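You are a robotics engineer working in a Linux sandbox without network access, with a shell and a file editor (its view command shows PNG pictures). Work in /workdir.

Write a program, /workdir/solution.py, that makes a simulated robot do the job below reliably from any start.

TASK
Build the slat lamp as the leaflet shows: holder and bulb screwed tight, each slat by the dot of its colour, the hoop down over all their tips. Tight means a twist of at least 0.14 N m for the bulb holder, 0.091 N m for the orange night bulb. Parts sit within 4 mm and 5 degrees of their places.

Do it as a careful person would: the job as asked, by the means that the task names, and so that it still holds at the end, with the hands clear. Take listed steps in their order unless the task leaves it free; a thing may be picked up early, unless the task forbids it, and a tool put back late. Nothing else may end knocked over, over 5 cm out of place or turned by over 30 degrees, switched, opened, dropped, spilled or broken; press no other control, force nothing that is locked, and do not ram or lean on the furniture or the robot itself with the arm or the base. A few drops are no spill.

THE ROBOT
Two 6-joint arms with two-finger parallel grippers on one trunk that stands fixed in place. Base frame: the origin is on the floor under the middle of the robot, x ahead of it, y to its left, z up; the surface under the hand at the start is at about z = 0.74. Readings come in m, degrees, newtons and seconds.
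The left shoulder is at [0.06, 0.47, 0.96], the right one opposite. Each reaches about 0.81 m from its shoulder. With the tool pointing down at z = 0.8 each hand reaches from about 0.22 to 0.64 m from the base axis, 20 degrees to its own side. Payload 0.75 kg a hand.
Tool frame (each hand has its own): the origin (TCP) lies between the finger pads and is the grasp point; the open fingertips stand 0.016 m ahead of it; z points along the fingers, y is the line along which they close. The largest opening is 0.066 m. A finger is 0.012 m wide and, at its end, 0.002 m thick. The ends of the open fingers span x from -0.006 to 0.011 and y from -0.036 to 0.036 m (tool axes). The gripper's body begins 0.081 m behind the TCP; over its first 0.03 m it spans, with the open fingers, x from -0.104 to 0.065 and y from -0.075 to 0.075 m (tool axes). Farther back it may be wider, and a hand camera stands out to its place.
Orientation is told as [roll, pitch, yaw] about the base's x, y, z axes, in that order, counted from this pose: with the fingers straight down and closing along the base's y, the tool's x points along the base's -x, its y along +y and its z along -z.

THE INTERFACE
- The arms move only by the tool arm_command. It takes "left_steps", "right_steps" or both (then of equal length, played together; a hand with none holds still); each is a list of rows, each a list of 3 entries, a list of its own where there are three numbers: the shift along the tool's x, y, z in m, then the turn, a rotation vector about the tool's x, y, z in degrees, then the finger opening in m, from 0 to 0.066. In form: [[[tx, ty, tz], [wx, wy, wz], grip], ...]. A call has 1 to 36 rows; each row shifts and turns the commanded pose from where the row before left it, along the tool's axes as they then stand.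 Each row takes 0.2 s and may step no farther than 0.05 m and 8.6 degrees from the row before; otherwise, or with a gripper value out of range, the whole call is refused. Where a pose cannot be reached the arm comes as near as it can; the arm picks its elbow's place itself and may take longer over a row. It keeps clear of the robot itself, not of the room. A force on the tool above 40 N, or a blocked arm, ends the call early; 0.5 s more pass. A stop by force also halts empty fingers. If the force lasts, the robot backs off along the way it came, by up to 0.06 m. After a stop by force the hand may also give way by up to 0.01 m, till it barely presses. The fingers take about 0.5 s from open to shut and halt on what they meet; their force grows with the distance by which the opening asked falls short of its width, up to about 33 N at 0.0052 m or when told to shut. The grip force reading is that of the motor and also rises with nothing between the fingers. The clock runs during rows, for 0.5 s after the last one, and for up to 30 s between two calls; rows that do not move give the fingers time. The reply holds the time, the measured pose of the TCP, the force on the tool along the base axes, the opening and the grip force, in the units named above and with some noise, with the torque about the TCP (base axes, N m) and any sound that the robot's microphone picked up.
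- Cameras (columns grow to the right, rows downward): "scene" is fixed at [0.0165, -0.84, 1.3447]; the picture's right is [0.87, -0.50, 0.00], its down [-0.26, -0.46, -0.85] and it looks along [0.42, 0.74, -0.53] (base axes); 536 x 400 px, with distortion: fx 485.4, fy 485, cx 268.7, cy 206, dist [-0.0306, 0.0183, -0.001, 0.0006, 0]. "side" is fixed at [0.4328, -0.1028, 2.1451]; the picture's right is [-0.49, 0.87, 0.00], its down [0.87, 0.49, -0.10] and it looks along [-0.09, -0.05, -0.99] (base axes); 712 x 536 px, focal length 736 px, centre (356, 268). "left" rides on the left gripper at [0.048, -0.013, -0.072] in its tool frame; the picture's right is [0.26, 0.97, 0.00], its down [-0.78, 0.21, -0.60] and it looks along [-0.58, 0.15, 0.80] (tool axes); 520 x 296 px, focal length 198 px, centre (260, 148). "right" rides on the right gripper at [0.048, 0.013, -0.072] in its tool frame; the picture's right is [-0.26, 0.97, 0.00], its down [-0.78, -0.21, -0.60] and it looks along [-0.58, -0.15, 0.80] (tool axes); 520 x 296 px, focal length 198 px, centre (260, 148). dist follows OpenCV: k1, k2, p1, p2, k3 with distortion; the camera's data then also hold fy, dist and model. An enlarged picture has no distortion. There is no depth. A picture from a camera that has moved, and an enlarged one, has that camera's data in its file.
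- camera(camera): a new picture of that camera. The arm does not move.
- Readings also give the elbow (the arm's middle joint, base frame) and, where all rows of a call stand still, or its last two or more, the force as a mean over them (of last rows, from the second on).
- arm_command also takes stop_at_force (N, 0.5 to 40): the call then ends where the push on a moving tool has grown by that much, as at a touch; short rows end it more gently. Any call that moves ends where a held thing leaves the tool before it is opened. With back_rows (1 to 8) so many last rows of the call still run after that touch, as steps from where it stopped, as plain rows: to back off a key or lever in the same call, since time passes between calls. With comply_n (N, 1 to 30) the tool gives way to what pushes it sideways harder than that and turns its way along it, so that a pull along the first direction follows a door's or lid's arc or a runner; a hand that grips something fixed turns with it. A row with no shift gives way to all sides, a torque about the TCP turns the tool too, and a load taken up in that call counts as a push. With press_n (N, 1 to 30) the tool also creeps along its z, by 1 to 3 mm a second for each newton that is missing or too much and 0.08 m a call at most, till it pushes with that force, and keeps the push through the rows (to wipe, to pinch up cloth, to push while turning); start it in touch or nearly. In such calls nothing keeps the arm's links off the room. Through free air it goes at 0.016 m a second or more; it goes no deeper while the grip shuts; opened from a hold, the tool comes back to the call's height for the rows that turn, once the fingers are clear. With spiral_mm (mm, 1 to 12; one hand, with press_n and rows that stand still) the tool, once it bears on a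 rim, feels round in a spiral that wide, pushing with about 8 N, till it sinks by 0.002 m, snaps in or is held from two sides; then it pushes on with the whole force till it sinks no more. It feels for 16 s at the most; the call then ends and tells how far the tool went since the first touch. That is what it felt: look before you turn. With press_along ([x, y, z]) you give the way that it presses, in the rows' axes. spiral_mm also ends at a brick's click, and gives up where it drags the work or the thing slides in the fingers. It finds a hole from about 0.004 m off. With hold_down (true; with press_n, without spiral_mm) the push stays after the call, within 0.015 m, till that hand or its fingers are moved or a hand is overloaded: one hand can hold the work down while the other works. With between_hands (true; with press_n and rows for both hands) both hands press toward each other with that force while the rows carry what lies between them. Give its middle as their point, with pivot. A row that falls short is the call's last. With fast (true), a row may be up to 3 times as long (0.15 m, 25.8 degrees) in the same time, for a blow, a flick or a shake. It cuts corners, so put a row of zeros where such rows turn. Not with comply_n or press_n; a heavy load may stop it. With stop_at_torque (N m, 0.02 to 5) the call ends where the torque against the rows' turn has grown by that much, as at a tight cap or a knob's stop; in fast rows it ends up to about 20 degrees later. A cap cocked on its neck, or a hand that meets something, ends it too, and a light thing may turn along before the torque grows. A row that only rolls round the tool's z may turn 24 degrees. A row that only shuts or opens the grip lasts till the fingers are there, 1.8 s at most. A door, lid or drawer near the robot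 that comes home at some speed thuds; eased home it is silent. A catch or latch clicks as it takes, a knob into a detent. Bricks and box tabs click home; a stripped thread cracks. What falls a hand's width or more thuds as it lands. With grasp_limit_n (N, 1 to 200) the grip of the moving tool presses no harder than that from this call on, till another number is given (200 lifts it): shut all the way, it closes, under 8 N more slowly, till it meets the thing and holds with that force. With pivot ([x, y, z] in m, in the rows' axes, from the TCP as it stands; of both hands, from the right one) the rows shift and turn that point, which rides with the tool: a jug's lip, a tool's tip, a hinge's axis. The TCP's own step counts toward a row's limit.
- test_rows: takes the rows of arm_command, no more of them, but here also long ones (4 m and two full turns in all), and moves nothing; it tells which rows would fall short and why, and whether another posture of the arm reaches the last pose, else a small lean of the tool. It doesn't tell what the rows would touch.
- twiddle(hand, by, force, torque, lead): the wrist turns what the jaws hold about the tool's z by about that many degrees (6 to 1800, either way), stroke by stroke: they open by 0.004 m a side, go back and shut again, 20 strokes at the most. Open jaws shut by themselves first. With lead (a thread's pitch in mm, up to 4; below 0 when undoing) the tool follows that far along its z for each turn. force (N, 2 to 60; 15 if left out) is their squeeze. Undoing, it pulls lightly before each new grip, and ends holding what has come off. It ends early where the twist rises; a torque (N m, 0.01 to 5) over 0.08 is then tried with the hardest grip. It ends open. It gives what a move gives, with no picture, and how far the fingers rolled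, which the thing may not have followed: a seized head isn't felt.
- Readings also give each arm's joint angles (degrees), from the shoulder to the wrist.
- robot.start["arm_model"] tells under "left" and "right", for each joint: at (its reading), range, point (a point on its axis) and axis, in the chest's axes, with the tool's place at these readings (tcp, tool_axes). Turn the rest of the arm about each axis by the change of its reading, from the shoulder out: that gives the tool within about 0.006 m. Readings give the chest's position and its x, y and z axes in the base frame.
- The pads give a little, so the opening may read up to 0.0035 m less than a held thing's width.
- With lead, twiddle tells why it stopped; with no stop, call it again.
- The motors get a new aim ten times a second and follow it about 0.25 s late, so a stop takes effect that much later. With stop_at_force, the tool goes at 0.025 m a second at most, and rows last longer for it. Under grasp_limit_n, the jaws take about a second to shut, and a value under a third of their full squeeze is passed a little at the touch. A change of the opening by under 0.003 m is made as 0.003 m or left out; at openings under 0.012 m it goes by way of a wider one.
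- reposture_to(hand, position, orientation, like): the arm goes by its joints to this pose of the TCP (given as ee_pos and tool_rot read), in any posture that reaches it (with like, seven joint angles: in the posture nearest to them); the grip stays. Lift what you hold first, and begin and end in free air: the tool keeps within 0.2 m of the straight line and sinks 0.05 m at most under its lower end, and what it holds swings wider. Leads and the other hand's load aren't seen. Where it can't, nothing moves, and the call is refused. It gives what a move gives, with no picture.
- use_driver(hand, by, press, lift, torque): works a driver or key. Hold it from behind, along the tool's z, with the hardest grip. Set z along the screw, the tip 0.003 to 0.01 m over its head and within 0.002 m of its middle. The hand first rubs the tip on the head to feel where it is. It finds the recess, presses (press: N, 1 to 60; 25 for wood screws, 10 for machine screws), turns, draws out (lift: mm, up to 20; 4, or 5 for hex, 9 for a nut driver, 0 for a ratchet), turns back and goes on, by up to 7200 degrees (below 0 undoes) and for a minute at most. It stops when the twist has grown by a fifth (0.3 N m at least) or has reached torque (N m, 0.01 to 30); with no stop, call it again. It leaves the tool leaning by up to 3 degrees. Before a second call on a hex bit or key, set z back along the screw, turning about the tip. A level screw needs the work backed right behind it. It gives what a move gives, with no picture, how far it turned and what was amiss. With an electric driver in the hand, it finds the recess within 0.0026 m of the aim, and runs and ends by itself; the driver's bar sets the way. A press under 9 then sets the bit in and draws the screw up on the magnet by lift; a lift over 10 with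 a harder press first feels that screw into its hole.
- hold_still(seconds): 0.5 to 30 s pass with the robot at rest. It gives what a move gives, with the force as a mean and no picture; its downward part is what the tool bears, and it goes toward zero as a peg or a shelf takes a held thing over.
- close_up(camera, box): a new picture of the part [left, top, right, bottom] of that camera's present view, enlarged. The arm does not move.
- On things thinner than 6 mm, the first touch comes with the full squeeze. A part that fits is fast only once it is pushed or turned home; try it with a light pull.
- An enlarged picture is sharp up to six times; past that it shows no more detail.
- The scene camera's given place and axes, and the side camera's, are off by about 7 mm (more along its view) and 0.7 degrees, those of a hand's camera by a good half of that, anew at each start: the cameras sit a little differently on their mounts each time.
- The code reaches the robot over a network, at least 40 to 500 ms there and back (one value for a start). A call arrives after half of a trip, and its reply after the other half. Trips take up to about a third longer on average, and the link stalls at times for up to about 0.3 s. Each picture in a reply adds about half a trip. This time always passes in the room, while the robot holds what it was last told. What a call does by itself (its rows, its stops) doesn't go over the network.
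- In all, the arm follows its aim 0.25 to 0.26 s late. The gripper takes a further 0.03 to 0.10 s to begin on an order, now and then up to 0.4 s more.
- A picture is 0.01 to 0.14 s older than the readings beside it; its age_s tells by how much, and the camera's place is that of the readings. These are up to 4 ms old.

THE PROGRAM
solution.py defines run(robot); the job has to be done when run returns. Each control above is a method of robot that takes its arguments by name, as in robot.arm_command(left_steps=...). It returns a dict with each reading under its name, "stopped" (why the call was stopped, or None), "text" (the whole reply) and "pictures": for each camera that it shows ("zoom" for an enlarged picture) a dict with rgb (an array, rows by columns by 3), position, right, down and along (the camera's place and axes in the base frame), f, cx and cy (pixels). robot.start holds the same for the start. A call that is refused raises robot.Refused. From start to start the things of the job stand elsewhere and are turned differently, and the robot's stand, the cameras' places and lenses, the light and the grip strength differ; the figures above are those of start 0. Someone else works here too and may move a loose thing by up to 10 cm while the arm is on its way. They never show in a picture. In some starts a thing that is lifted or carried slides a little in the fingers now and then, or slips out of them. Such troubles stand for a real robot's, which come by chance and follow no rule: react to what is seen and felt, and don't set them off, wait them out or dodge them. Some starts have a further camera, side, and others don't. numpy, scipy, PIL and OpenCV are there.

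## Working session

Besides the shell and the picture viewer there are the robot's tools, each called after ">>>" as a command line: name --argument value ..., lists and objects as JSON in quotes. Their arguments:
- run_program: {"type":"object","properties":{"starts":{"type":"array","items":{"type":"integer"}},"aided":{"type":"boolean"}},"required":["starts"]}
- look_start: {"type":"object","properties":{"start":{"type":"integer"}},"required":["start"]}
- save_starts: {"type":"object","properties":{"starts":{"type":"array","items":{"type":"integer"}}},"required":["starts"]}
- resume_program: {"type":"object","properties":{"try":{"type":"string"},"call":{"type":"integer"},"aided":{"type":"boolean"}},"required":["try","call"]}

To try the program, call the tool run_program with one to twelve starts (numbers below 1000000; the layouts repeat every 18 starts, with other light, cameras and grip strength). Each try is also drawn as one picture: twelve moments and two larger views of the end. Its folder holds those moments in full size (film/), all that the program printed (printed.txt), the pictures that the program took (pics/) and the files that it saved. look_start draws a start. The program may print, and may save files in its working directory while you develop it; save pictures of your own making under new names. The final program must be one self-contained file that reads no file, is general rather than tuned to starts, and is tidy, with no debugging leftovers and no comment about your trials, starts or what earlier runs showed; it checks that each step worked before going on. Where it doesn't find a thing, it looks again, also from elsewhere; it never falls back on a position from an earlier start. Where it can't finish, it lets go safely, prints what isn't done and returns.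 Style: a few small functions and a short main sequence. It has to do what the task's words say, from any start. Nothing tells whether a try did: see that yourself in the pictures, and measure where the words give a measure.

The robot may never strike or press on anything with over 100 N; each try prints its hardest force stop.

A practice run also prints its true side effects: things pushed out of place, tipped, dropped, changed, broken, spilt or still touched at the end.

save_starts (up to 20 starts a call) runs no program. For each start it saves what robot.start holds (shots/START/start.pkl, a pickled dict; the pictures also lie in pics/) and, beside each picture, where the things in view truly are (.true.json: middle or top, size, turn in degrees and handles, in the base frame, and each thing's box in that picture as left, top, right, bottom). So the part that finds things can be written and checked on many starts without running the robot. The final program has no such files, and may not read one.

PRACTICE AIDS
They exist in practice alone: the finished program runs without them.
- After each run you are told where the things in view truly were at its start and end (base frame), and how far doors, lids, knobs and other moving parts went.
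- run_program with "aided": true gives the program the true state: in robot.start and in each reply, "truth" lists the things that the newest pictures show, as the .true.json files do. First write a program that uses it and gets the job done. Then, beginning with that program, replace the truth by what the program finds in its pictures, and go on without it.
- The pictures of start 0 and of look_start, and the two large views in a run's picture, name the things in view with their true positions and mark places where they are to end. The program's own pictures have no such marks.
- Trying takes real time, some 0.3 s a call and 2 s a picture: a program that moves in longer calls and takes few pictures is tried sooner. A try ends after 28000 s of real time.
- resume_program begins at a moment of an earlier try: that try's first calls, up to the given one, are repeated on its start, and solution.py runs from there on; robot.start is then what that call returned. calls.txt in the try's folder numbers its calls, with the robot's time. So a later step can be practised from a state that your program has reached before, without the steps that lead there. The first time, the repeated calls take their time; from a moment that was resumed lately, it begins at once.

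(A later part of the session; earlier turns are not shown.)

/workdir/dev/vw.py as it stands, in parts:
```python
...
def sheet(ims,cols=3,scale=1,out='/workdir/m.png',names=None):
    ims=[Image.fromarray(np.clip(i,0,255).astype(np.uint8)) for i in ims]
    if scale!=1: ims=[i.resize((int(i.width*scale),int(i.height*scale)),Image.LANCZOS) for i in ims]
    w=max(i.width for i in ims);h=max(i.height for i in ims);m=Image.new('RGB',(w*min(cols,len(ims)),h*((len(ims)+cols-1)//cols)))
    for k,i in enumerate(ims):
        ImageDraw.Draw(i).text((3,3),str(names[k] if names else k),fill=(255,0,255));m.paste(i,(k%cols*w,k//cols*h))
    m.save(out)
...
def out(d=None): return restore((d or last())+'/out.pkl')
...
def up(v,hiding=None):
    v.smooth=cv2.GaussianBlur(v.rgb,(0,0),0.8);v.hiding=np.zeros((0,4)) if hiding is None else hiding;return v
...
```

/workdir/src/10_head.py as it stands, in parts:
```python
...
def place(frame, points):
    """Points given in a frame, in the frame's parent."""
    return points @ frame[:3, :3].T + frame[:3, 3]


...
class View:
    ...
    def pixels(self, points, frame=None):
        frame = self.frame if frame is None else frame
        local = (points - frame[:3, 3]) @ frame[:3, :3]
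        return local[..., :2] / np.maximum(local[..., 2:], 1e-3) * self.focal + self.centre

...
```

```bash
cd /workdir && cat src/25_room.py src/30_lamp.py
```

```text
# ---------------------------------------------------------------- keeping clear of things

class Thing:
    """Something that takes up room: a box of this size that stands on the origin of its frame."""

    def __init__(self, name, frame, size, colour=None):
        self.name, self.frame, self.size, self.colour = name, frame, np.array(size, float), colour

    def distances(self, points):
        outside = abs((points - place(self.frame, Z * self.size / 2)) @ self.frame[:3, :3]) - self.size / 2
        return np.linalg.norm(np.maximum(outside, 0), axis=-1) + np.minimum(outside.max(-1), 0)

    def balls(self):
        """Balls that fill it, as rows of x, y, z and radius in its own frame."""
        radius = max(self.size.min() / 2, 3 * MM)
        room = np.maximum(self.size / 2 - radius, 0)
        centres = itertools.product(*(np.linspace(-r, r, int(np.ceil(r / radius)) + 1) for r in room))
        return np.array([(x, y, z + self.size[2] / 2, radius) for x, y, z in centres])


def hand_balls(opening):
    """Balls that fill a gripper, as rows of x, y, z and radius in the tool's frame."""
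    balls = [(0, y, -88, 24) for y in range(-60, 61, 20)] + [(x, 0, -118, 29) for x in (-88, -62, -36)]
    balls += [(53, y, -84, 17) for y in (-24, -8, 8, 24)] + [(36, 0, -108, 24), (0, 0, -125, 36)]
    balls += [(0, 0, z, 45) for z in (-165, -200)]
    for z, side in itertools.product((15, 11, 6, 0, -7, -15, -25, -37, -50, -64), (-1, 1)):
        half_width, outer, radius = (np.interp(z, (-55, -15, 16), sizes) for sizes in ((28, 16, 6), (27, 14, 2), (10, 6, 1)))
        balls += [(2 + x * (half_width - radius), side * (opening / MM / 2 + outer - radius), z, radius) for x in (-1, 0, 1)]
    return np.array(balls) * MM


def gaps(arm, q, things, balls):
    """How far the arm, with these balls at its tool, is from the nearest thing at each set of joint angles."""
    elbow, wrist, tool = links(arm.shoulder, q + arm.errors[:6])
    forearm = wrist[:, None] + np.linspace(0.15, 1, 6)[:, None] * (elbow - wrist)[:, None]
    centres = np.concatenate([balls[:, :3] @ np.swapaxes(tool[:, :3, :3], 1, 2) + tool[:, None, :3, 3], forearm], 1)
    radii = np.broadcast_to(np.r_[balls[:, 3], [0.04] * 6], centres.shape[:2])
    result = np.full(radii.shape, 0.05)
    for thing in things:
        extent = abs(thing.frame[:3, :3]) @ thing.size / 2
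        near = (abs(centres - place(thing.frame, Z * thing.size / 2)) - extent).max(-1) < radii + 0.05
        result[near] = np.minimum(result[near], thing.distances(centres[near]) - radii[near])
    return result.min(1)


def waypoints(arm, start, end, count):
    """Joint angles at random round the way between two sets of them, most of them higher up."""
    random = np.random.default_rng(count)
    ends = arm.tool(np.array([start, end]))[random.integers(2, size=count)]
    shifts = random.normal(0, 0.03, (count, 3)) + random.uniform(0, 0.16, (count, 1)) * Z
    lifted = shifted(ends, shifts)
    between = start + random.uniform(-0.2, 1.2, (count, 1)).clip(0, 1) * (end - start)
    between += random.normal(0, np.array([5, 6, 14, 8, 12, 10]) * DEG, (count, 6))
    between[:, 1] -= random.uniform(0, 25 * DEG, count)
    between = between.clip(JOINT_LOW + DEG, JOINT_HIGH - DEG)
    return np.r_[arm.solve(lifted[arm.reaches(lifted)]), between[arm.reaches(arm.tool(between))]]


def find_route(arm, end, things, balls):
    """Corners of a way to the joint angles end that keeps clear of the things."""
    ends = np.array([arm.goal, end])
    end_gaps, end_places = gaps(arm, ends, things, balls), arm.tool(ends)[:, :3, 3]

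    def clear(q, margin):
        away = np.linalg.norm(arm.tool(q)[:, None, :3, 3] - end_places, axis=2)
        return gaps(arm, q, things, balls) > np.minimum(margin, (end_gaps - 1.5 * MM + 0.2 * away).min(1))

    for margin, count in ((22 * MM, 60), (16 * MM, 120), (11 * MM, 250)):
        nodes = waypoints(arm, *ends, count)
        nodes = np.r_[ends, nodes[clear(nodes, margin)]]
        lengths = np.linalg.norm((nodes[:, None] - nodes) * [0.55, 0.55, 0.4, 0.25, 0.3, 0.15], axis=2)
        costs, proven = lengths + 0.08, set()
        for _ in range(4 * count):
            total, before = dijkstra(costs, indices=0, return_predecessors=True)
            if np.isinf(total[1]):
                break
            chain = [1]
            while chain[0]:
                chain.insert(0, before[chain[0]])
            for a, b in set(zip(chain, chain[1:])) - proven:
                if not clear(np.linspace(nodes[a], nodes[b], int(lengths[a, b] / (8 * MM)) + 3), margin).all():
                    costs[a, b] = costs[b, a] = 0
                    break
                proven.add((a, b))
            else:
                return nodes[chain[1:]]
    raise Trouble(f"there is no free way for the {arm.side} arm")


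def fixtures(lamp):
    """What stands still round the lamp's base: table, mat, the robot's plate, racks, stand and leaflet."""
    def block(name, x, y, z, size, tip=0.0):
        return Thing(name, pose([lamp[0, 3] + x, lamp[1, 3] + y, z], about(1, tip)), size)

    return [Thing("table", pose([0.6, 0, TABLE_Z - 0.2]), (2, 3, 0.2)),
            Thing("robot's plate", pose([-0.1, 0, TABLE_Z]), (0.61, 1.3, 0.095)),
            block("mat", -0.015, 0, TABLE_Z, (0.32, 0.76, MAT_Z - TABLE_Z)),
            block("plate", 0, 0, MAT_Z, (0.15, 0.15, 0.02)),
            block("disc", 0, 0, MAT_Z, (0.125, 0.125, DISC_Z - MAT_Z)),
            block("rack", -0.012, 0.155, MAT_Z, (0.28, 0.032, RACK_Z - MAT_Z)),
            block("rack", -0.012, -0.155, MAT_Z, (0.28, 0.032, RACK_Z - MAT_Z)),
            block("stand", 0.0495, -0.3, MAT_Z, (0.028, 0.028, RACK_Z - MAT_Z)),
            block("leaflet", 0.208, 0, TABLE_Z - 0.023, (0.1, 0.45, 0.31), 27 * DEG)]


# ---------------------------------------------------------------- seeing the lamp's base

def dots_of(lamp):
    return place(lamp, DOT_RING * heading(SLOT_ANGLES))


def find_slot_ring(view, middle, half):
    """Where the ring of dark slots shows near a point: its score and the pixels of the dots round it."""
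    top = view.from_above(middle, half + 0.06, MM).max(2)
    dark = cv2.morphologyEx(top, cv2.MORPH_BLACKHAT, np.ones((9, 9), np.uint8))
    grid = level_grid(np.zeros(3), 0.06, MM)
    best = (-1, None)
    for scale, yaw in itertools.product(np.linspace(0.85, 1.15, 7), np.arange(-12, 13, 4) * DEG):
        outward = heading(SLOT_ANGLES + yaw)
        slots = (abs(grid @ outward.T - scale * SLOT_RING) < 2 * MM) & (abs(grid @ np.cross(Z, outward).T) < 9 * MM)
        pattern = cv2.GaussianBlur(slots.any(2).astype(np.float32), (0, 0), 1.5)
        _, score, _, at = cv2.minMaxLoc(cv2.matchTemplate(dark, pattern, cv2.TM_CCOEFF_NORMED))
        if score > best[0]:
            centre = middle + np.array([at[0] * MM - half, at[1] * MM - half, 0])
            best = (score, view.pixels(centre + scale * DOT_RING * outward))
    return best


def find_dot(view, point, search):
    """The pixel of the round dot near a point of the disc, or None."""
    step = 0.25 * MM
    patch = view.from_above(point, search + 6 * MM, step)
    radius = np.linalg.norm(level_grid(np.zeros(3), 6 * MM, step), axis=2)
    window = (radius < DOT_RADIUS + 1.4 * MM).astype(np.float32)
    disc = np.clip((DOT_RADIUS - radius) / (0.6 * MM) + 0.5, 0, 1)
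    disc = ((disc - np.average(disc, weights=window)) * window).astype(np.float32)
    explained, variation = 0, 60 * window.sum()
    for channel in cv2.split(patch):
        explained += cv2.matchTemplate(channel, disc, cv2.TM_CCORR) ** 2 / (disc ** 2).sum()
        variation += (cv2.matchTemplate(channel ** 2, window, cv2.TM_CCORR)
                      - cv2.matchTemplate(channel, window, cv2.TM_CCORR) ** 2 / window.sum())
    match = explained / variation
    _, score, _, (i, j) = cv2.minMaxLoc(match)
    if score < 0.6 or not 0 < min(i, j) <= max(i, j) < len(match) - 1:
        return None
    peak = [k + (a - c) / (2 * (a - 2 * b + c)) for k, (a, b, c) in ((i, match[j, i - 1:i + 2]), (j, match[j - 1:j + 2, i]))]
    found = point + np.r_[np.array(peak) - (len(match) - 1) / 2, 0] * step
    return view.pixels(found) if view.shows(view.pixels(found + DOT_RADIUS * heading(SLOT_ANGLES))).all() else None


def find_dots(view, lamp, search):
    """The dots that show: their numbers and their pixels."""
    found = {k: find_dot(view, dot, search) for k, dot in enumerate(dots_of(lamp))}
    numbers = [k for k in found if found[k] is not None]
    return numbers, np.array([found[k] for k in numbers]).reshape(-1, 2)


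def fit_lamp(view, lamp, numbers, pixels, free=np.array([50, 50, 30, 150, 150, 200]) * MM):
    """The lamp's frame that puts its dots at these pixels; free tells how far it may move each way."""
    def misfit(scaled):
        off = view.pixels(dots_of(nudged(lamp, scaled * free))[numbers]) - pixels
        return np.r_[off.ravel() / view.focal * 1000, scaled]

    rough = least_squares(misfit, np.zeros(6)).x
    return nudged(lamp, least_squares(misfit, rough, loss="soft_l1").x * free)


def sight_lamp(view, lamp, half):
    """Dots of the empty base in a picture whose camera may be far off: their numbers and pixels, or None."""
    score, pixels = find_slot_ring(view, lamp[:3, 3], half)
    if score < 0.3:
        return None
    numbers, camera = list(range(12)), view.frame
    for search in (6 * MM, 4 * MM, 2 * MM):
        view.frame = lamp @ inverse(fit_lamp(view, lamp, numbers, pixels)) @ view.frame
        numbers, pixels = find_dots(view, lamp, search)
        if len(numbers) < 6:
            break
    view.frame = camera
    return (numbers, pixels) if len(numbers) >= 6 else None
```

```bash
cd /workdir && cat src/40_sight.py src/50_moves.py mk.sh dev/rec.py dev/common.py
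```

```text
# ---------------------------------------------------------------- seeing the parts

def lathe(*profile):
    """Points of a round body, from pairs of height and radius in mm."""
    ring = heading(np.arange(36) * 10 * DEG)
    return np.concatenate([height * Z + radius * ring for height, radius in profile]) * MM


def slat_shape():
    rim = [(-1, 0, 0), (1, 0, 0)] + [(np.cos(a), 116, np.sin(a)) for a in np.linspace(0, np.pi, 11)]
    return np.array([(x * r, y, z + up * r) for x, z, up in rim for r, y in ((9, 0.7), (9, -0.7), (8.3, 1.5), (8.3, -1.5))]) * MM


# The convex pieces of each part, in its own frame.
SHAPES = {"slat": [slat_shape()],
          "holder": [lathe((0, 14.2), (3, 14.7), (36, 14.7), (38, 14.2))],
          "bulb": [lathe((18, 7), (21, 9.5), (29, 12.7), (49, 12.8), (55.5, 11), (59, 7), (60, 3)), lathe((0, 3), (4, 6), (18, 6.5))],
          "hoop": [lathe((0, 59.5), (15, 59.5))]}


def in_sight(camera, points, balls):
    """Whether each point is seen from the camera's place without a ball in between."""
    way, to_balls = camera - points, balls[:, :3] - points[..., None, :]
    along = (to_balls * unit(way)[..., None, :]).sum(-1)
    between = (along > 0) & (along < np.linalg.norm(way, axis=-1, keepdims=True) - 35 * MM)
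    return ~(between & ((to_balls ** 2).sum(-1) - along ** 2 < (balls[:, 3] + MM) ** 2)).any(-1)


def outline(view, name, frame):
    """Points on the part's outline in a picture, their outward normals there, and the part's mask."""
    points, normals, mask = [], [], np.zeros(view.rgb.shape[:2], np.uint8)
    for shape in SHAPES[name]:
        corners = place(frame, shape)
        corners = corners[cv2.convexHull(view.pixels(corners).astype(np.float32), returnPoints=False)[:, 0]]
        pixels = view.pixels(corners)
        sides = np.roll(pixels, -1, 0) - pixels
        ends = np.r_[0, np.cumsum(np.linalg.norm(sides, axis=1))]
        at = np.interp(np.arange(1, ends[-1], np.clip(ends[-1] / 150, 2, 5)), ends, np.arange(len(ends)))[:2000]
        side = at.astype(int)
        points.append(corners[side] + (at - side)[:, None] * (np.roll(corners, -1, 0) - corners)[side])
        normals.append(unit(sides[side] @ [[0, -1], [1, 0]]))
        cv2.fillConvexPoly(mask, (np.clip(pixels - 0.5, -3e4, 3e4) * 16).astype(np.int32), 1, shift=4)
    points, normals = np.concatenate(points), np.concatenate(normals)
    pixels = view.pixels(points)
    keep = view.shows(pixels, 4) & (view.colours((pixels + 2 * normals)[None], mask)[0] == 0)
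    keep[keep] = in_sight(view.frame[:3, 3], points[keep], view.hiding)
    return points[keep], normals[keep], mask


def edge_strength(colours):
    """From 0 to 1, how sharply the colour changes at each place along rows of colours."""
    light = np.log(colours + 20)
    light = light - 0.6 * light.mean(-1, keepdims=True)
    change = np.linalg.norm(cv2.Sobel(light, cv2.CV_32F, 1, 0, ksize=1), axis=-1)
    return change / (change + 0.04)


def edge_offsets(view, points, normals, mask, reach):
    """How far outward from each point of an outline the picture puts the edge, how surely, and the contrast."""
    step = max(0.7, reach / 14)
    offsets = np.arange(-16, 17) * step
    lines = view.pixels(points)[:, None] + offsets[:, None] * normals[:, None]
    colours, inside = view.colours(lines, view.smooth), view.colours(lines, mask) > 0
    bins = tuple(np.moveaxis(colours // 8, -1, 0).astype(int))
    shares = []
    for part in (inside, ~inside & (offsets > 0)):
        counts = np.zeros((32, 32, 32))
        np.add.at(counts, bins, part / (part.sum() + 1))
        shares.append(gaussian_filter(counts, 1)[bins] + 2e-5)
    belongs = np.clip(np.log(shares[0] / shares[1]), -2, 2)
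    edges = edge_strength(colours)
    evidence = 0.5 * (np.cumsum(belongs, 1) - belongs / 2) + 4 * edges - 2 * (offsets / reach) ** 2
    weights = softmax(evidence, axis=1)
    mean = weights @ offsets
    return mean, np.sqrt(weights @ offsets ** 2 - mean ** 2 + step ** 2 / 2), edges[:, 15:18].max(1)


def fit_part(views, name, frame, pivot, freedom, reach=6 * MM):
    """Fits a part's outline to the pictures, moving it along and about the axes of pivot by about freedom.

    Returns its frame and, from 0 to 1, how clearly the outline shows there.
    """
    change, clearness = np.zeros(6), 0
    for narrowing in (1, 1, 0.7, 0.5, 0.35, 0.25, 0.15, 0.1):
        moved = nudged(pivot, change * freedom)
        rows, offsets, spreads, contrasts = [], [], [], []
        for view in views:
            points, normals, mask = outline(view, name, moved @ inverse(pivot) @ frame)
            if len(points) < 10:
                continue
            scale = view.focal / np.linalg.norm(points - view.frame[:3, 3], axis=1).mean()
            tries = [view.pixels(place(nudged(moved, 0.01 * step) @ inverse(moved), points)) for step in np.diag(freedom)]
            rows.append(((np.array(tries) - view.pixels(points)) * normals).sum(-1).T / 0.01)
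            for results, result in zip((offsets, spreads, contrasts), edge_offsets(view, points, normals, mask, max(reach * narrowing * scale, 4))):
                results.append(result)
        if not rows:
            return frame, 0
        rows, offsets, spreads, contrasts = map(np.concatenate, (rows, offsets, spreads, contrasts))
        step = np.zeros(6)
        for loose in (6, 3, 2):
            weights = 0.3 / (spreads ** 2 + ((offsets - rows @ step) / loose) ** 2)
            step = np.linalg.solve(rows.T * weights @ rows + np.eye(6), rows.T * weights @ offsets - change)
        change, clearness = change + step, contrasts.mean()
    return nudged(pivot, change * freedom) @ inverse(pivot) @ frame, clearness


# ---------------------------------------------------------------- choosing how to take a thing

Grasp = namedtuple("Grasp", "tools costs width opening")  # tool frames in the thing's frame, alike in width
Move = namedtuple("Move", "cost arm thing tool width opening target")


def pinch(point, axes):
    """The tool frame that has the middle of the fingers' ends at a point."""
    return pose(point - axes @ np.array([3, 0, 9]) * MM, axes)


def awkwardness(arm, tools, opening, things):
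    """What speaks against the hand going straight down to each of these frames; infinite where it cannot."""
    both = np.stack([tools, shifted(tools, LIFT * Z)])
    possible = arm.reaches(both).all(0)
    cost = np.full(possible.shape, np.inf)
    if possible.any():
        q = arm.solve(both[:, possible])
        gap = gaps(arm, q.reshape(-1, 6), things, hand_balls(opening)).reshape(2, -1).min(0) / MM
        strain = np.maximum(0, 25 * DEG - q[1, :, 2]) * 8 + np.maximum(0, 25 * DEG - q[0, :, 4]) * 8
        cost[possible] = np.where(gap > -1, 20 / (abs(gap) + 2) + 20 * (gap < 0), np.inf) + strain + 0.2 * abs(q[0, :, 3:]) @ [1, 0, 1]
    return cost


def best_move(arms, thing, grasps, targets, things):
    """The least awkward way to bring a thing to one of the target frames; its cost is infinite if there is none."""
    others = [other for other in things if other is not thing]
    best = Move(np.inf, None, thing, None, None, None, None)
    for arm, grasp in itertools.product(arms, grasps):
        taking = grasp.costs + awkwardness(arm, thing.frame @ grasp.tools, grasp.opening, others) + (arm is not arms[0])
        useful = np.flatnonzero(taking < best.cost)
        if len(useful):
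            costs = taking[useful, None] + awkwardness(arm, targets @ grasp.tools[useful, None], grasp.opening, others)
            i, j = np.unravel_index(costs.argmin(), costs.shape)
            if costs[i, j] < best.cost:
                best = Move(costs[i, j], arm, thing, grasp.tools[useful[i]], grasp.width, grasp.opening, targets[j])
    return best


def slat_grasps():
    """By the faces near the tip; best with a lean at which the hand's camera sees the foot."""
    lean, flip, depth = np.array(list(itertools.product(range(-75, 76, 5), (0, 180), (6, 12)))).T
    tools = pinch(Z * (SLAT[2] - depth[:, None] * MM), downward(flip * DEG, lean * DEG))
    return [Grasp(tools, abs(lean + 5) / 12 + 3 * ((lean < -15) | (lean > 10)) + (depth < 10), SLAT[1], 12 * MM)]


def slot_frames(lamp, slot):
    """The two frames that a slat can have in a slot."""
    angle = SLOT_ANGLES[slot]
    return lamp @ pose(SLOT_RING * heading(angle) - SLOT_DEPTH * Z, about(2, angle + np.array([90, 270]) * DEG))


#!/bin/sh
# usage: mk.sh [test files]  -> development build; mk.sh final -> plain build
cd /workdir
if [ "$1" = final ]; then cat src/*.py > solution.py; else cat src/*.py "$@" dev/rec.py > solution.py; fi
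(cat src/*.py; echo "run=globals().get('run')"; cat dev/rec.py) > dev/lib.py
python3 -m py_compile solution.py
import pickle as _pk, time as _tm, traceback as _tb
np.set_printoptions(precision=2,suppress=True,linewidth=190)
class Rec:
    def __init__(s,r): s._r=r; s.start=r.start; s.Refused=r.Refused; s.log=[]; s.base=0
    def __reduce__(s): return (int,())
    def __getattr__(s,n):
        f=getattr(s._r,n)
        def g(**k):
            try: o=f(**k)
            except s.Refused as e: s.log.append((n,k,str(e))); raise
            d=dict(o)
            if d.get('pictures'):
                d['pictures']={c:{**p,'rgb':cv2.imencode('.png',np.ascontiguousarray(p['rgb']))[1]} for c,p in o['pictures'].items()}
            s.log.append((n,k,d))
            if o.get('stopped'): print('   [stopped at call',s.base+len(s.log),n,o['stopped'],']')
            return o
        return g
def _flat(o,memo):
    if o is REC: return ('__robot__',)
    if type(o).__module__==Rec.__module__ and not isinstance(o,type):
        if id(o) not in memo:
            memo[id(o)]=None; memo[id(o)]=(type(o).__name__,_flat(o.__dict__,memo))
        return ('__obj__',id(o))
    if isinstance(o,dict): return {k:_flat(v,memo) for k,v in o.items()}
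    if isinstance(o,(list,tuple)): return type(o)(_flat(v,memo) for v in o)
    return o
def save(name,o):
    memo={};f=_flat(o,memo);_pk.dump((REC.base+len(REC.log),f,memo),open(name+'.pkl','wb'))
def checkpoint(name,o):
    save('ck_'+name,o);print('checkpoint',name,'call',REC.base+len(REC.log))
def restore(path):
    n,f,memo=_pk.load(open(path,'rb'));objs={k:globals()[v[0]].__new__(globals()[v[0]]) for k,v in memo.items()}
    def un(o):
        if isinstance(o,tuple) and len(o) and isinstance(o[0],str):
            if o[0]=='__robot__': return REC
            if o[0]=='__obj__': return objs[o[1]]
        if isinstance(o,dict): return {k:un(v) for k,v in o.items()}
        if isinstance(o,(list,tuple)): return type(o)(un(v) for v in o)
        return o
    for k,v in memo.items(): objs[k].__dict__=un(v[1])
    if REC is not None: REC.base=n
    return un(f)
REC=None;OUT=[]
_run=run
def run(robot):
    r=Rec(robot); globals()['REC']=r
    try: _run(r)
    finally:
        _pk.dump((r.start,r.log),open('log.pkl','wb'));save('out',OUT)
def lamp_points(lamp,r=0.07): return place(lamp,r*heading(SLOT_ANGLES))
def aim(arm,target,axes,dist,ang=22*DEG):
    d=axes@np.array([-np.sin(ang),0,np.cos(ang)])
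    return pose(target-d*dist-axes@arm.mount[:3,3],axes)
class W: pass
def travel(w,arm,tool,load=None,skip=()):
    balls=hand_balls(arm.opening)
    if load is not None:
        b=load.balls();b[:,:3]=place(load.held,b[:,:3]);balls=np.r_[balls,b]
    t0=_tm.process_time();r=find_route(arm,arm.solve(tool),[t for t in w.things if t is not load and t not in skip],balls)
    if _tm.process_time()-t0>1: print('route',len(r),round(_tm.process_time()-t0,1),'s')
    arm.swing(*r)
def setup(robot):
    w=W();R,L=w.R,w.L=Arm(robot,'right'),Arm(robot,'left')
    T=w.T={t['name']:t for t in robot.start['truth']}
    for a in(R,L): a.slide(shifted(a.tool(),[0,0,1.05-a.tool()[2,3]]),step=0.02)
    L.swing(L.solve(pose([0.3,0.5,1.05],downward(0.))))
    lamp=w.lamp=pose([*T['slotted lamp base']['centre'][:2],DISC_Z]);o=lamp[:3,3]
    C=np.array([aim(R,o,downward(y*DEG,l*DEG,r*DEG),d) for y in range(-180,180,20) for l in(-30,-15,0,15,30) for r in(-25,0,25) for d in(.25,.3,.35)])
    C=C[R.reaches(C,0.59)&(C[:,2,3]>0.94)&(C[:,0,3]<o[0]+0.03)];Q=R.solve(C)
    ch=[np.argmin(np.linalg.norm(Q-R.goal,axis=1))]
    while len(ch)<10: ch.append(np.argmax(np.linalg.norm((Q[:,None]-Q[ch])*[2,1,1,2,2,1],axis=2).min(1)))
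    for k in [ch[0]]+sorted(ch[1:],key=lambda k:Q[k,5]):
        R.swing(R.solve(C[k]))
        v=R.look(lamp_points(lamp,0.11 if len(R.sightings)<2 else 0.075));s=sight_lamp(v,lamp,0.06)
        if s is None: print('none');continue
        R.sightings.append((v,dots_of(lamp)[s[0]],s[1]));e=R.calibrate()
    print('res',round(e,2),R.errors[:6]/DEG,R.errors[6:12]/MM)
    w.slats=[Thing('slat',pose([o[0]-0.127+0.046*i,o[1]+y,MAT_Z],about(2,np.pi/2)),(0.018,0.003,0.125)) for y in(-.155,.155) for i in range(6)]
    w.things=fixtures(lamp)+w.slats
    for n in('bulb holder','orange night bulb','grooved hoop'):
        t=T[n];c=np.array(t['centre']);s=max(t['size']);h=t['foot_top_z']
        w.things.append(Thing(n,pose([c[0],c[1],h[0]]),(s,s,h[1]-h[0])))
    return w
def view_from(w,arm,target,az,el,dist,r,name='v'):
    """camera at azimuth az (from the target), elevation el"""
    d=-np.array([np.cos(az*DEG)*np.cos(el*DEG),np.sin(az*DEG)*np.cos(el*DEG),np.sin(el*DEG)]);target=np.array(target)
    C=[]
    for y in range(0,360,15):
        for l in range(-70,71,10):
            for ro in(-30,-15,0,15,30):
                ax=downward(y*DEG,l*DEG,ro*DEG);loc=ax.T@d
                if abs(loc[1])<0.35 and -0.42<loc[0]<-0.15 and loc[2]>0: C.append(pose(target-d*dist-ax@arm.mount[:3,3],ax))
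    C=np.array(C);C=C[arm.reaches(C)]
    if len(C): Q=arm.solve(C);ok=gaps(arm,Q,w.things,hand_balls(arm.opening))>0.015;C=C[ok];Q=Q[ok]
    if not len(C): print('no view',az,el);return
    travel(w,arm,C[np.argmin(abs(Q-arm.goal).sum(1))]);v=arm.look(target+r*np.r_[np.eye(3),-np.eye(3)]);OUT.append((f'{name} {az:.0f} {el}',v));return v
def lying(c,az,length):
    z=heading(np.array(az*DEG));return pose(np.array(c)-z*length/2,np.array([Z,np.cross(z,Z),z]).T)
def gaps_at(w,arm,T,opening,skip):
    T=T.reshape(-1,4,4);g=np.full(len(T),-1.0);ok=arm.reaches(T)
    if ok.any(): g[ok]=gaps(arm,arm.solve(T[ok]),[t for t in w.things if t not in skip],hand_balls(opening))
    return g
def plan(w,arm,thing,G,cost,targets,opening,up=0.03):
    pick=thing.frame@G;a=np.minimum(gaps_at(w,arm,pick,opening,[thing]),gaps_at(w,arm,shifted(pick,up*Z),opening,[thing]))
    G,cost,a=G[a>0.001],cost[a>0.001],a[a>0.001]
    put=targets[None]@G[:,None];b=np.minimum(gaps_at(w,arm,put,opening,[thing]),gaps_at(w,arm,shifted(put,up*Z),opening,[thing])).reshape(len(G),-1)
    q=arm.solve(put);s=np.minimum(np.minimum(a[:,None],b),0.008)/MM-cost[:,None]-abs(q[...,5])*0.3-abs(q[...,4]-1.2)-abs(q[...,3])*.5
    i,j=np.unravel_index(np.argmax(s),s.shape);print('plan',len(G),a[i],b[i,j],q[i,j]/DEG)
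    return G[i],targets[j]
def servo(arm,held,target,hs,step=.004):
    for h in hs:
        off=shifted(target,h*Z)[:3,3]-(arm.tool()@held)[:3,3];arm.slide(shifted(arm.tool(arm.goal),off),step=step)
def short(r): return r['text'][r['text'].find('elbow'):][-420:] if False else [l for l in r['text'].split('\n') if not l.startswith(('left_','right_','chest','time'))]
def rgrasps(along,betas,spins,pref):
    G=[];c=[]
    for a in along:
      for b in betas:
        for f in(0,1):
          for sp in spins:
            ax=about(2,sp*DEG)@downward(f*np.pi,(b if f==0 else -b)*DEG);G.append(pose(np.array([0,0,a])-ax@[0.003,0,0.009],ax));c.append(abs(b-pref)/20+abs(sp)/20)
    return np.array(G),np.array(c)
def take(w,R,H,g,op,**k):
    pick=H.frame@g;R.opening=op;travel(w,R,shifted(pick,.035*Z));servo(R,np.eye(4),pick,(.012,.005,0))
    a=R.tool();wd=R.grip(0.0,**k);H.held=inverse(R.tool())@H.frame;H.held[1,3]=0;print('w',wd,(a[:3,3]-pick[:3,3])/MM,(R.tool()[:3,3]-pick[:3,3])/MM)
    R.slide(shifted(R.tool(R.goal),.035*Z))
def relay(w,R,H,c,az,along,op):
    G,cost=rgrasps(along,range(50,131,10),(-30,-15,0,15,30),90)
    g,tg=plan(w,R,H,G,cost,np.array([lying(c,az,H.size[2])]),op)
    take(w,R,H,g,op);travel(w,R,shifted(tg,.035*Z)@inverse(H.held),H);servo(R,H.held,tg,(.015,.005,0,-.001));R.grip(op);H.frame=tg;R.slide(shifted(R.tool(R.goal),.04*Z))
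def stand_up(w,R,H,along,op,z,n):
    o=w.lamp[:3,3];G,c=rgrasps(along,range(35,80,5),(-24,-12,0,12,24),50)
    g,tg=plan(w,R,H,G,c,pose(o+z*Z,about(2,np.arange(24)*15*DEG)),op)
    take(w,R,H,g,op);OUT.append(('lift',R.look()))
    travel(w,R,shifted(tg,.035*Z)@inverse(H.held),H)
    foot=lambda:((R.tool()@H.held)[:3,3]-o)/MM
    servo(R,H.held,tg,(.015,.008,.004,.002));print(foot());OUT.append(('hover',R.look()))
    for k in range(n):
        R.slide(shifted(R.tool(R.goal),-.003*Z),step=.003);print(foot(),R.read('wrist_force'),rotvec((inverse(tg)@R.tool()@H.held)[:3,:3])/DEG)
    R.grip(op);OUT.append(('open',R.look()));R.slide(shifted(R.tool(R.goal),.045*Z))
def screw(w,R,z,op,tq,lead):
    o=w.lamp[:3,3];R.opening=op
    T=pose(o+z*Z,downward(np.arange(24)*15*DEG));T=T[R.reaches(shifted(T,.04*Z))];T=T[np.argmin(abs(R.solve(T)[:,5]))]
    travel(w,R,shifted(T,.04*Z));servo(R,np.eye(4),T,(.02,.008,.003,0));OUT.append(('over',R.look()));checkpoint('over%d'%(z*1e3),w)
    for k in range(3):
        r=R.robot.twiddle(hand='right',by=900,force=15,torque=tq,lead=lead);R.reply=r;R.resume();print(r['stopped'],short(r),(R.tool()[:3,3]-o)/MM)
    OUT.append(('tight',R.look()))
```

View /workdir/start0/pics/000_scene.png

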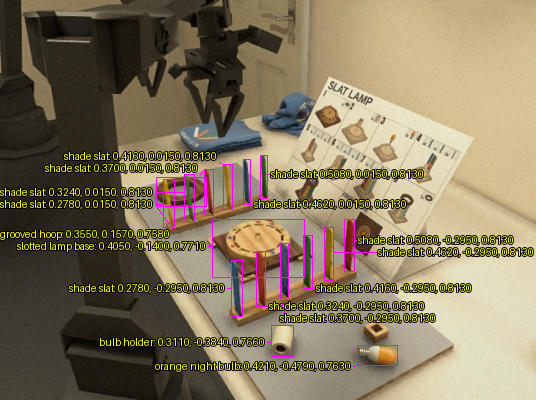

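View /workdir/start0/pics/000_side.png

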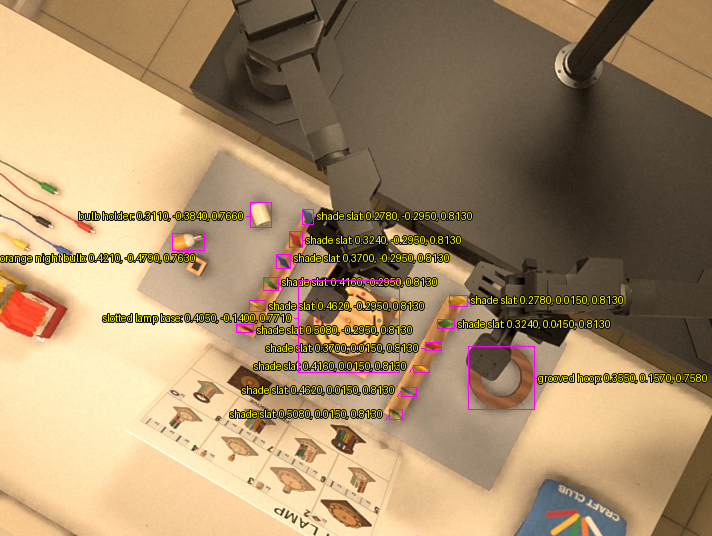

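```bash
cd /workdir && cat dev/vw.py dev/t.py dev/feas.py dev/feas2.py; ls runs; ls shots/1 shots/1/pics; cat shots/1/pics/*scene*.true.json | head -c 3000
```

```text
import sys,pickle,glob
from lib import *
from PIL import Image, ImageDraw
np.set_printoptions(precision=2,suppress=True,linewidth=190)
def last(pat='*'): return sorted(glob.glob('/workdir/runs/'+pat))[-1]
def loadviews(d):
    out=[]
    for n,dd in pickle.load(open(d+'/views.pkl','rb')):
        v=View.__new__(View);v.__dict__=dd;out.append((n,v))
    return out
def sheet(ims,cols=3,scale=1,out='/workdir/m.png',names=None):
    ims=[Image.fromarray(np.clip(i,0,255).astype(np.uint8)) for i in ims]
    if scale!=1: ims=[i.resize((int(i.width*scale),int(i.height*scale)),Image.LANCZOS) for i in ims]
    w=max(i.width for i in ims);h=max(i.height for i in ims);m=Image.new('RGB',(w*min(cols,len(ims)),h*((len(ims)+cols-1)//cols)))
    for k,i in enumerate(ims):
        ImageDraw.Draw(i).text((3,3),str(names[k] if names else k),fill=(255,0,255));m.paste(i,(k%cols*w,k//cols*h))
    m.save(out)
def draw(v,lines,im=None,col=(255,0,255),closed=False):
    im=np.ascontiguousarray(v.rgb.copy()) if im is None else im
    for P in lines:
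        u=np.clip((v.pixels(np.array(P,float))-0.5)*16,-1e6,1e6).astype(np.int32);cv2.polylines(im,[u],closed,col,1,cv2.LINE_AA,4)
    return im
def gridim(v,o,ax,ay,half,step,tick):
    a=np.arange(-half,half+1e-9,step);P=o+a[None,:,None]*ax+a[:,None,None]*ay
    im=np.ascontiguousarray(v.colours(v.pixels(P)).astype(np.uint8));n=len(a);ov=im.copy()
    for t in np.arange(-int(half/tick),int(half/tick)+1):
        i=int(round((half+t*tick)/step));c=(255,0,0) if t==0 else (0,100,255)
        cv2.line(ov,(i,0),(i,n),c,1);cv2.line(ov,(0,i),(n,i),c,1)
    im=cv2.addWeighted(im,.7,ov,.3,0)
    for t in np.arange(-int(half/tick),int(half/tick)+1):
        i=int(round((half+t*tick)/step));cv2.putText(im,f'{t*tick*1e3:.0f}',(i-6,n-3),0,0.33,(255,0,0));cv2.putText(im,f'{t*tick*1e3:.0f}',(0,i+3),0,0.33,(255,0,0))
    return im
def startviews(s):
    d=pickle.load(open(f'/workdir/shots/{s}/start.pkl','rb'));import json
    T={}
    for c in d['pictures']:
        for t in json.load(open(f'/workdir/shots/{s}/pics/000_{c}.true.json'))['things']: T[t['name']]=t
    return {c:View(p,camera_frame(p)) for c,p in d['pictures'].items()},T
def ray(v,u): return v.frame[:3,:3]@np.r_[(np.array(u)-v.centre)/v.focal,1]
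def tri(*vu):
    A=0;b=0
    for v,u in vu:
        d=unit(ray(v,u));M=np.eye(3)-np.outer(d,d);A=A+M;b=b+M@v.frame[:3,3]
    return np.linalg.solve(A,b)
def onz(v,u,z):
    d=ray(v,u);return v.frame[:3,3]+d*(z-v.frame[2,3])/d[2]
import lib
def out(d=None): return restore((d or last())+'/out.pkl')
def layout(s):
    import json
    d=pickle.load(open(f'/workdir/shots/{s}/start.pkl','rb'));T={}
    for c in d['pictures']:
        for t in json.load(open(f'/workdir/shots/{s}/pics/000_{c}.true.json'))['things']: T[t['name']]=t
    class Rb: start=d
    return Rb,T
def up(v,hiding=None):
    v.smooth=cv2.GaussianBlur(v.rgb,(0,0),0.8);v.hiding=np.zeros((0,4)) if hiding is None else hiding;return v
def wballs(T,b): return np.c_[place(T,b[:,:3]),b[:,3]]
def show(v,name,frame,im=None,col=(255,0,255)):
    im=np.ascontiguousarray(v.rgb.copy()) if im is None else im
    P,N,m=outline(v,name,frame)
    for u in v.pixels(P): cv2.circle(im,tuple(((u-0.5)*16).astype(int)),12,col,-1,cv2.LINE_AA,4)
    return im
def lying(c,az,length):
    z=heading(np.array(az*DEG));return pose(np.array(c)-z*length/2,np.array([Z,np.cross(z,Z),z]).T)
COL='GBRYGBRYGBRY'
def steer(arm,hold,target,heights,tol=0.0005):
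    for h in heights:
        miss=target[:3,3]+h*Z-(arm.tool()@hold)[:3,3]
        if h<=0.003 and np.linalg.norm(miss[:2])<tol and miss[2]>-.002: break
        miss[2]=min(miss[2],-0.0003);miss[:2]*=0.8
        arm.slide(shifted(arm.tool(arm.goal),miss),step=.005)
    return ((inverse(target)@arm.tool()@hold)[:3,3]/MM)
def run(robot):
    w=restore('/workdir/runs/018_start1/ck_bulbtight.pkl');R=w.R
    f=Arm.follow;LOG=[];OUT.append(LOG)
    def follow(s,path,*a,**k):
        b=(s.goal.copy(),s.joints(),s.drive.copy(),s.reply['time_s']);r=f(s,path,*a,**k);LOG.append((b,(s.goal.copy(),s.joints(),s.drive.copy(),s.reply['time_s']),len(path)));return r
    Arm.follow=follow
    w.things=[t for t in w.things if t.name not in('bulb holder','orange night bulb','stand')]+[Thing('bulb',w.lamp.copy(),(.03,.03,.082))]
    travel(w,R,aim(R,w.lamp[:3,3],downward(0.3,0.),0.27));print('before',(R.joints()-R.goal)/DEG)
    T=R.read_pose();e=Rotation.from_matrix(T[:3,:3]@downward(0.).T).as_euler('xyz',degrees=True)
    R.reply=robot.reposture_to(hand='right',position=T[:3,3].tolist(),orientation=e.tolist(),like=R.read('joint angles').tolist());print(short(R.reply),(R.read_pose()-T)[:3,3]/MM)
    R.resume();R.command=T
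    for y in(0.8,-.2):
        travel(w,R,aim(R,w.lamp[:3,3],downward(y,0.),0.25));print('after',(R.joints()-R.goal)/DEG)
        v=R.look(lamp_points(w.lamp));n,p=find_dots(v,w.lamp,.003);l=fit_lamp(v,w.lamp,n,p,np.array([5,5,.01,.01,.01,50])*MM);print(len(n),(l-w.lamp)[:3,3]/MM,rotvec(l[:3,:3])/DEG)
    w.lamp=l
    for s,c in zip(w.slats,'BRBGYRYGRYBG'): s.colour=c;s.frame[0,3]-=.001
    G=slat_grasps()
    for k,i in zip(SLOT_ORDER,(11,0,9,8,4,7,3,2,5,10,1,6)):
        s=w.slats[i];m=best_move([R],s,G,slot_frames(w.lamp,k),w.things);pick=s.frame@m.tool
        R.opening=0.018;travel(w,R,shifted(pick,LIFT*Z));steer(R,np.eye(4),pick,(.012,.004,0),0);R.grip(0.0,grasp_limit_n=200)
        s.held=inverse(R.tool())@s.frame;s.held[:3,:3]=inverse(m.tool)[:3,:3];s.held[1,3]=0
        R.slide(shifted(R.tool(R.goal),LIFT*Z))
        hov=shifted(m.target,LIFT*Z)@inverse(s.held);b=s.balls();b[:,:3]=place(s.held,b[:,:3]);b=np.r_[hand_balls(.003),b]
        E=np.array([shifted(hov,d*heading(SLOT_ANGLES[k])) for d in(0,.03,-.02)]);E=E[R.reaches(E)];g=gaps(R,R.solve(E),[t for t in w.things if t is not s],b);e=E[np.argmax(np.minimum(g,.011))]
        travel(w,R,e,s);R.slide(shifted(R.tool(R.goal),hov[:3,3]-R.tool()[:3,3]))
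        top=shifted(m.target,SLOT_DEPTH*Z)
        a=steer(R,s.held,top,(.008,.005,.003,.0025,.002,.0015,.001))
        v=R.look(place(R.tool()@s.held,np.array([[x,y,z] for x in(-.015,.015) for y in(-.015,.015) for z in(-.005,.03)])));v.foot=R.tool()@s.held;v.slot=top;v.colour=s.colour;OUT.append(('hover',v))
        foot=lambda:(inverse(top)@R.tool()@s.held)[:3,3]/MM
        R.slide(shifted(R.tool(R.goal),-(foot()[2]+5)*MM*Z),step=.003);b=foot()
        R.slide(shifted(R.tool(R.goal),-(foot()[2]+17)*MM*Z),step=.004);print(k,g/MM,a,b,foot())
        R.grip(.011);s.frame=m.target;R.slide(shifted(R.tool(R.goal),LIFT*Z))
    checkpoint('slats',w)
    for az,el in((200,85),(200,45),(270,30)): view_from(w,R,w.lamp[:3,3]+.109*Z,az,el,.18,.065)
from vw import *
exec(open('common.py').read())
def grasps(along,betas,spins):
    G=[];c=[]
    for a in along:
      for b in betas:
        for f in(0,1):
          for sp in spins:
            ax=about(2,sp*DEG)@downward(f*np.pi,(b if f==0 else -b)*DEG);G.append(pose(np.array([0,0,a])-ax@[0.003,0,0.006],ax));c.append((b,f,sp))
    return np.array(G),np.array(c)
for s in range(18):
    Rb,T=layout(s);w=W();R=Arm(Rb,'right');o=np.r_[T['slotted lamp base']['centre'][:2],DISC_Z];lamp=pose(o)
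    sl=[Thing('slat',pose([o[0]-0.127+0.046*i,o[1]+y,MAT_Z],about(2,np.pi/2)),(0.022,0.011,0.125)) for y in(-.155,.155) for i in range(6)]
    h,b=T['bulb holder'],T['orange night bulb'];res=[]
    for t,L,D,al,z,az0 in((h,.038,.03,(.021,),.01,h['yaw']),(b,.06,.026,(.036,),.046,b['yaw']+90)):
        line=''
        for az in list(az0+np.array([0,180]))+list(range(0,360,30)):
            P=Thing('p',lying(t['centre'],az,L),(D,D,L));w.things=fixtures(lamp)+sl+[P]
            if t is h: w.things.append(Thing('b',lying(b['centre'],b['yaw']+90,.06),(.026,.026,.06)))
            G,c=grasps(al,range(35,91,5),(-24,-12,0,12,24))
            a=np.minimum(gaps_at(w,R,P.frame@G,D+.01,[P]),gaps_at(w,R,shifted(P.frame@G,.03*Z),D+.01,[P]))
            k=a>0.001;G,c,a=G[k],c[k],a[k];best=-1
            if len(G):
                put=pose(o+z*Z,about(2,np.arange(24)*15*DEG))[None]@G[:,None];g=gaps_at(w,R,put,D+.01,[P]).reshape(len(G),-1).max(1)
                best=np.minimum(a,g*.5).max()
            line+=f'{best*1e3:3.0f}' if best>0 else '  -'
            if len(line)==6: line+=' |'
        res.append(line)
    print(f'{s:2d}',res[0],'   ',res[1])
from vw import *
import time,sys
COL='GBRYGBRYGBRY'
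def world(s):
    Rb,T=layout(s);o=np.r_[T['slotted lamp base']['centre'][:2],DISC_Z];lamp=pose(o)
    sl=[Thing('slat',pose([o[0]-0.127+0.046*i,o[1]+y,MAT_Z],about(2,np.pi/2)),SLAT,c) for y,cs in((-.155,'BRBGYR'),(.155,'YGRYBG')) for i,c in enumerate(cs)]
    return [Arm(Rb,'right'),Arm(Rb,'left')],lamp,sl,T
if __name__=='__main__':
  for order in((0,1,11,2,3,4,10,9,8,5,6,7),(0,1,11,3,2,4,9,10,8,6,5,7),(0,1,11,2,3,4,8,9,10,5,6,7)):
    print(order)
    for s in(0,3,4,5,6,7,9,13,16):
        arms,lamp,sl,T=world(s);things=fixtures(lamp)+sl+[Thing('bulb',lamp,(.03,.03,.082))];G=slat_grasps()
        C=np.full((12,12),1e4);M={}
        for n,k in enumerate(order):
            for i,t in enumerate(sl):
                if t.colour==COL[k]: m=M[n,i]=best_move(arms,t,G,slot_frames(lamp,k),things);C[n,i]=min(m.cost,99)**2
            things=things+[Thing('s',slot_frames(lamp,k)[0],SLAT)]
        r,c=linear_sum_assignment(C)
        def d(m): return '--' if m.arm is None else f"{m.arm.side[0]}{np.degrees(np.arcsin(-m.tool[2,0])):3.0f}/{m.cost:2.0f}"
        print(f'{s:2d}',' '.join(f'{i:2d}{d(M[n,i])}' for n,i in zip(r,c)))
002_start4
003_start0
004_start0
004_start13
004_start7
005_start1
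006_start1
007_start14
008_start14
009_start1
010_start1
011_start1
012_start1
013_start1
014_start1
015_start1
016_start1
017_start1
018_start1
019_start1
shots/1:
pics
start.pkl

shots/1/pics:
000_left.json
000_left.png
000_left.true.json
000_right.json
000_right.png
000_right.true.json
000_scene.json
000_scene.png
000_scene.true.json
000_side.json
000_side.png
000_side.true.json
{"time_s": 0.0, "things": [{"name": "shade slat", "centre": [0.324, -0.295, 0.813], "size": [0.018, 0.003, 0.125], "yaw": -90.0, "tilt": 2, "foot_top_z": [0.751, 0.876], "box": [238, 265, 248, 309]}, {"name": "shade slat", "centre": [0.278, 0.015, 0.813], "size": [0.018, 0.003, 0.125], "yaw": -90.0, "tilt": 2, "foot_top_z": [0.751, 0.876], "box": [153, 176, 166, 217]}, {"name": "shade slat", "centre": [0.416, -0.295, 0.813], "size": [0.018, 0.003, 0.125], "yaw": -90.0, "tilt": 2, "foot_top_z": [0.751, 0.876], "box": [284, 246, 291, 290]}, {"name": "shade slat", "centre": [0.462, 0.015, 0.813], "size": [0.018, 0.003, 0.125], "yaw": -90.0, "tilt": 2, "foot_top_z": [0.751, 0.876], "box": [232, 151, 239, 191]}, {"name": "shade slat", "centre": [0.37, 0.015, 0.813], "size": [0.018, 0.003, 0.125], "yaw": -90.0, "tilt": 2, "foot_top_z": [0.751, 0.876], "box": [194, 162, 204, 203]}, {"name": "shade slat", "centre": [0.462, -0.295, 0.813], "size": [0.018, 0.003, 0.125], "yaw": -90.0, "tilt": 2, "foot_top_z": [0.751, 0.876], "box": [304, 237, 312, 281]}, {"name": "shade slat", "centre": [0.508, 0.015, 0.813], "size": [0.018, 0.003, 0.125], "yaw": -90.0, "tilt": 2, "foot_top_z": [0.751, 0.876], "box": [249, 145, 257, 185]}, {"name": "shade slat", "centre": [0.278, -0.295, 0.813], "size": [0.018, 0.003, 0.125], "yaw": -90.0, "tilt": 2, "foot_top_z": [0.751, 0.876], "box": [213, 276, 225, 319]}, {"name": "shade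 slat", "centre": [0.508, -0.295, 0.813], "size": [0.018, 0.003, 0.125], "yaw": -90.0, "tilt": 2, "foot_top_z": [0.751, 0.876], "box": [324, 228, 333, 271]}, {"name": "shade slat", "centre": [0.416, 0.015, 0.813], "size": [0.018, 0.003, 0.125], "yaw": -90.0, "tilt": 2, "foot_top_z": [0.751, 0.876], "box": [213, 157, 222, 198]}, {"name": "shade slat", "centre": [0.324, 0.015, 0.813], "size": [0.018, 0.003, 0.125], "yaw": -90.0, "tilt": 2, "foot_top_z": [0.751, 0.876], "box": [174, 169, 185, 210]}, {"name": "shade slat", "centre": [0.37, -0.295, 0.813], "size": [0.018, 0.003, 0.125], "yaw": -90.0, "tilt": 2, "foot_top_z": [0.751, 0.876], "box": [261, 255, 270, 299]}, {"name": "grooved hoop", "centre": [0.394, 0.231, 0.758], "size": [0.119, 0.119, 0.015], "yaw": -36.0, "tilt": 0, "foot_top_z": [0.751, 0.766], "box": [155, 139, 201, 169]}, {"name": "bulb holder", "centre": [0.307, -0.352, 0.766], "size": [0.03, 0.03, 0.038], "yaw": 23.0, "tilt": 90, "foot_top_z": [0.751, 0.781], "box": [237, 319, 263, 346]}, {"name": "orange night bulb", "centre": [0.447, -0.474, 0.763], "size": [0.026, 0.024, 0.06], "yaw": -120.0, "tilt": 89, "foot_top_z": [0.75, 0.776], "box": [337, 345, 373, 361]}, {"name": "slotted lamp base", "centre": [0.405, -0.14, 0.771], "size": [0.14, 0.14, 0.04], "yaw": -90.0, "tilt": 0, "foot_top_z": [0.751, 0.791], "box": [202, 209, 290, 276]}]}
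```

```bash
cd /workdir/dev && cat > /tmp/a.py <<'E'
import sys;sys.path.insert(0,'/workdir/dev')
from vw import *
O=out('/workdir/runs/019_start1')
V=[v for n,v in O[1:] if n=='hover'];print(len(V),V[0].focal)
ims=[]
for v in V:
    up(v);u=v.pixels(place(v.foot,np.array([0,0,.002])));x,y=u.astype(int)
    c=np.pad(v.rgb,((150,150),(150,150),(0,0)))[y+150-100:y+150+100,x+150-60:x+150+60]
    ims.append(cv2.resize(c,None,fx=2.2,fy=2.2,interpolation=cv2.INTER_CUBIC))
sheet(ims,5)
E
rm -f ../m.png; python3 /tmp/a.py
```

```text
12 1072.3
```

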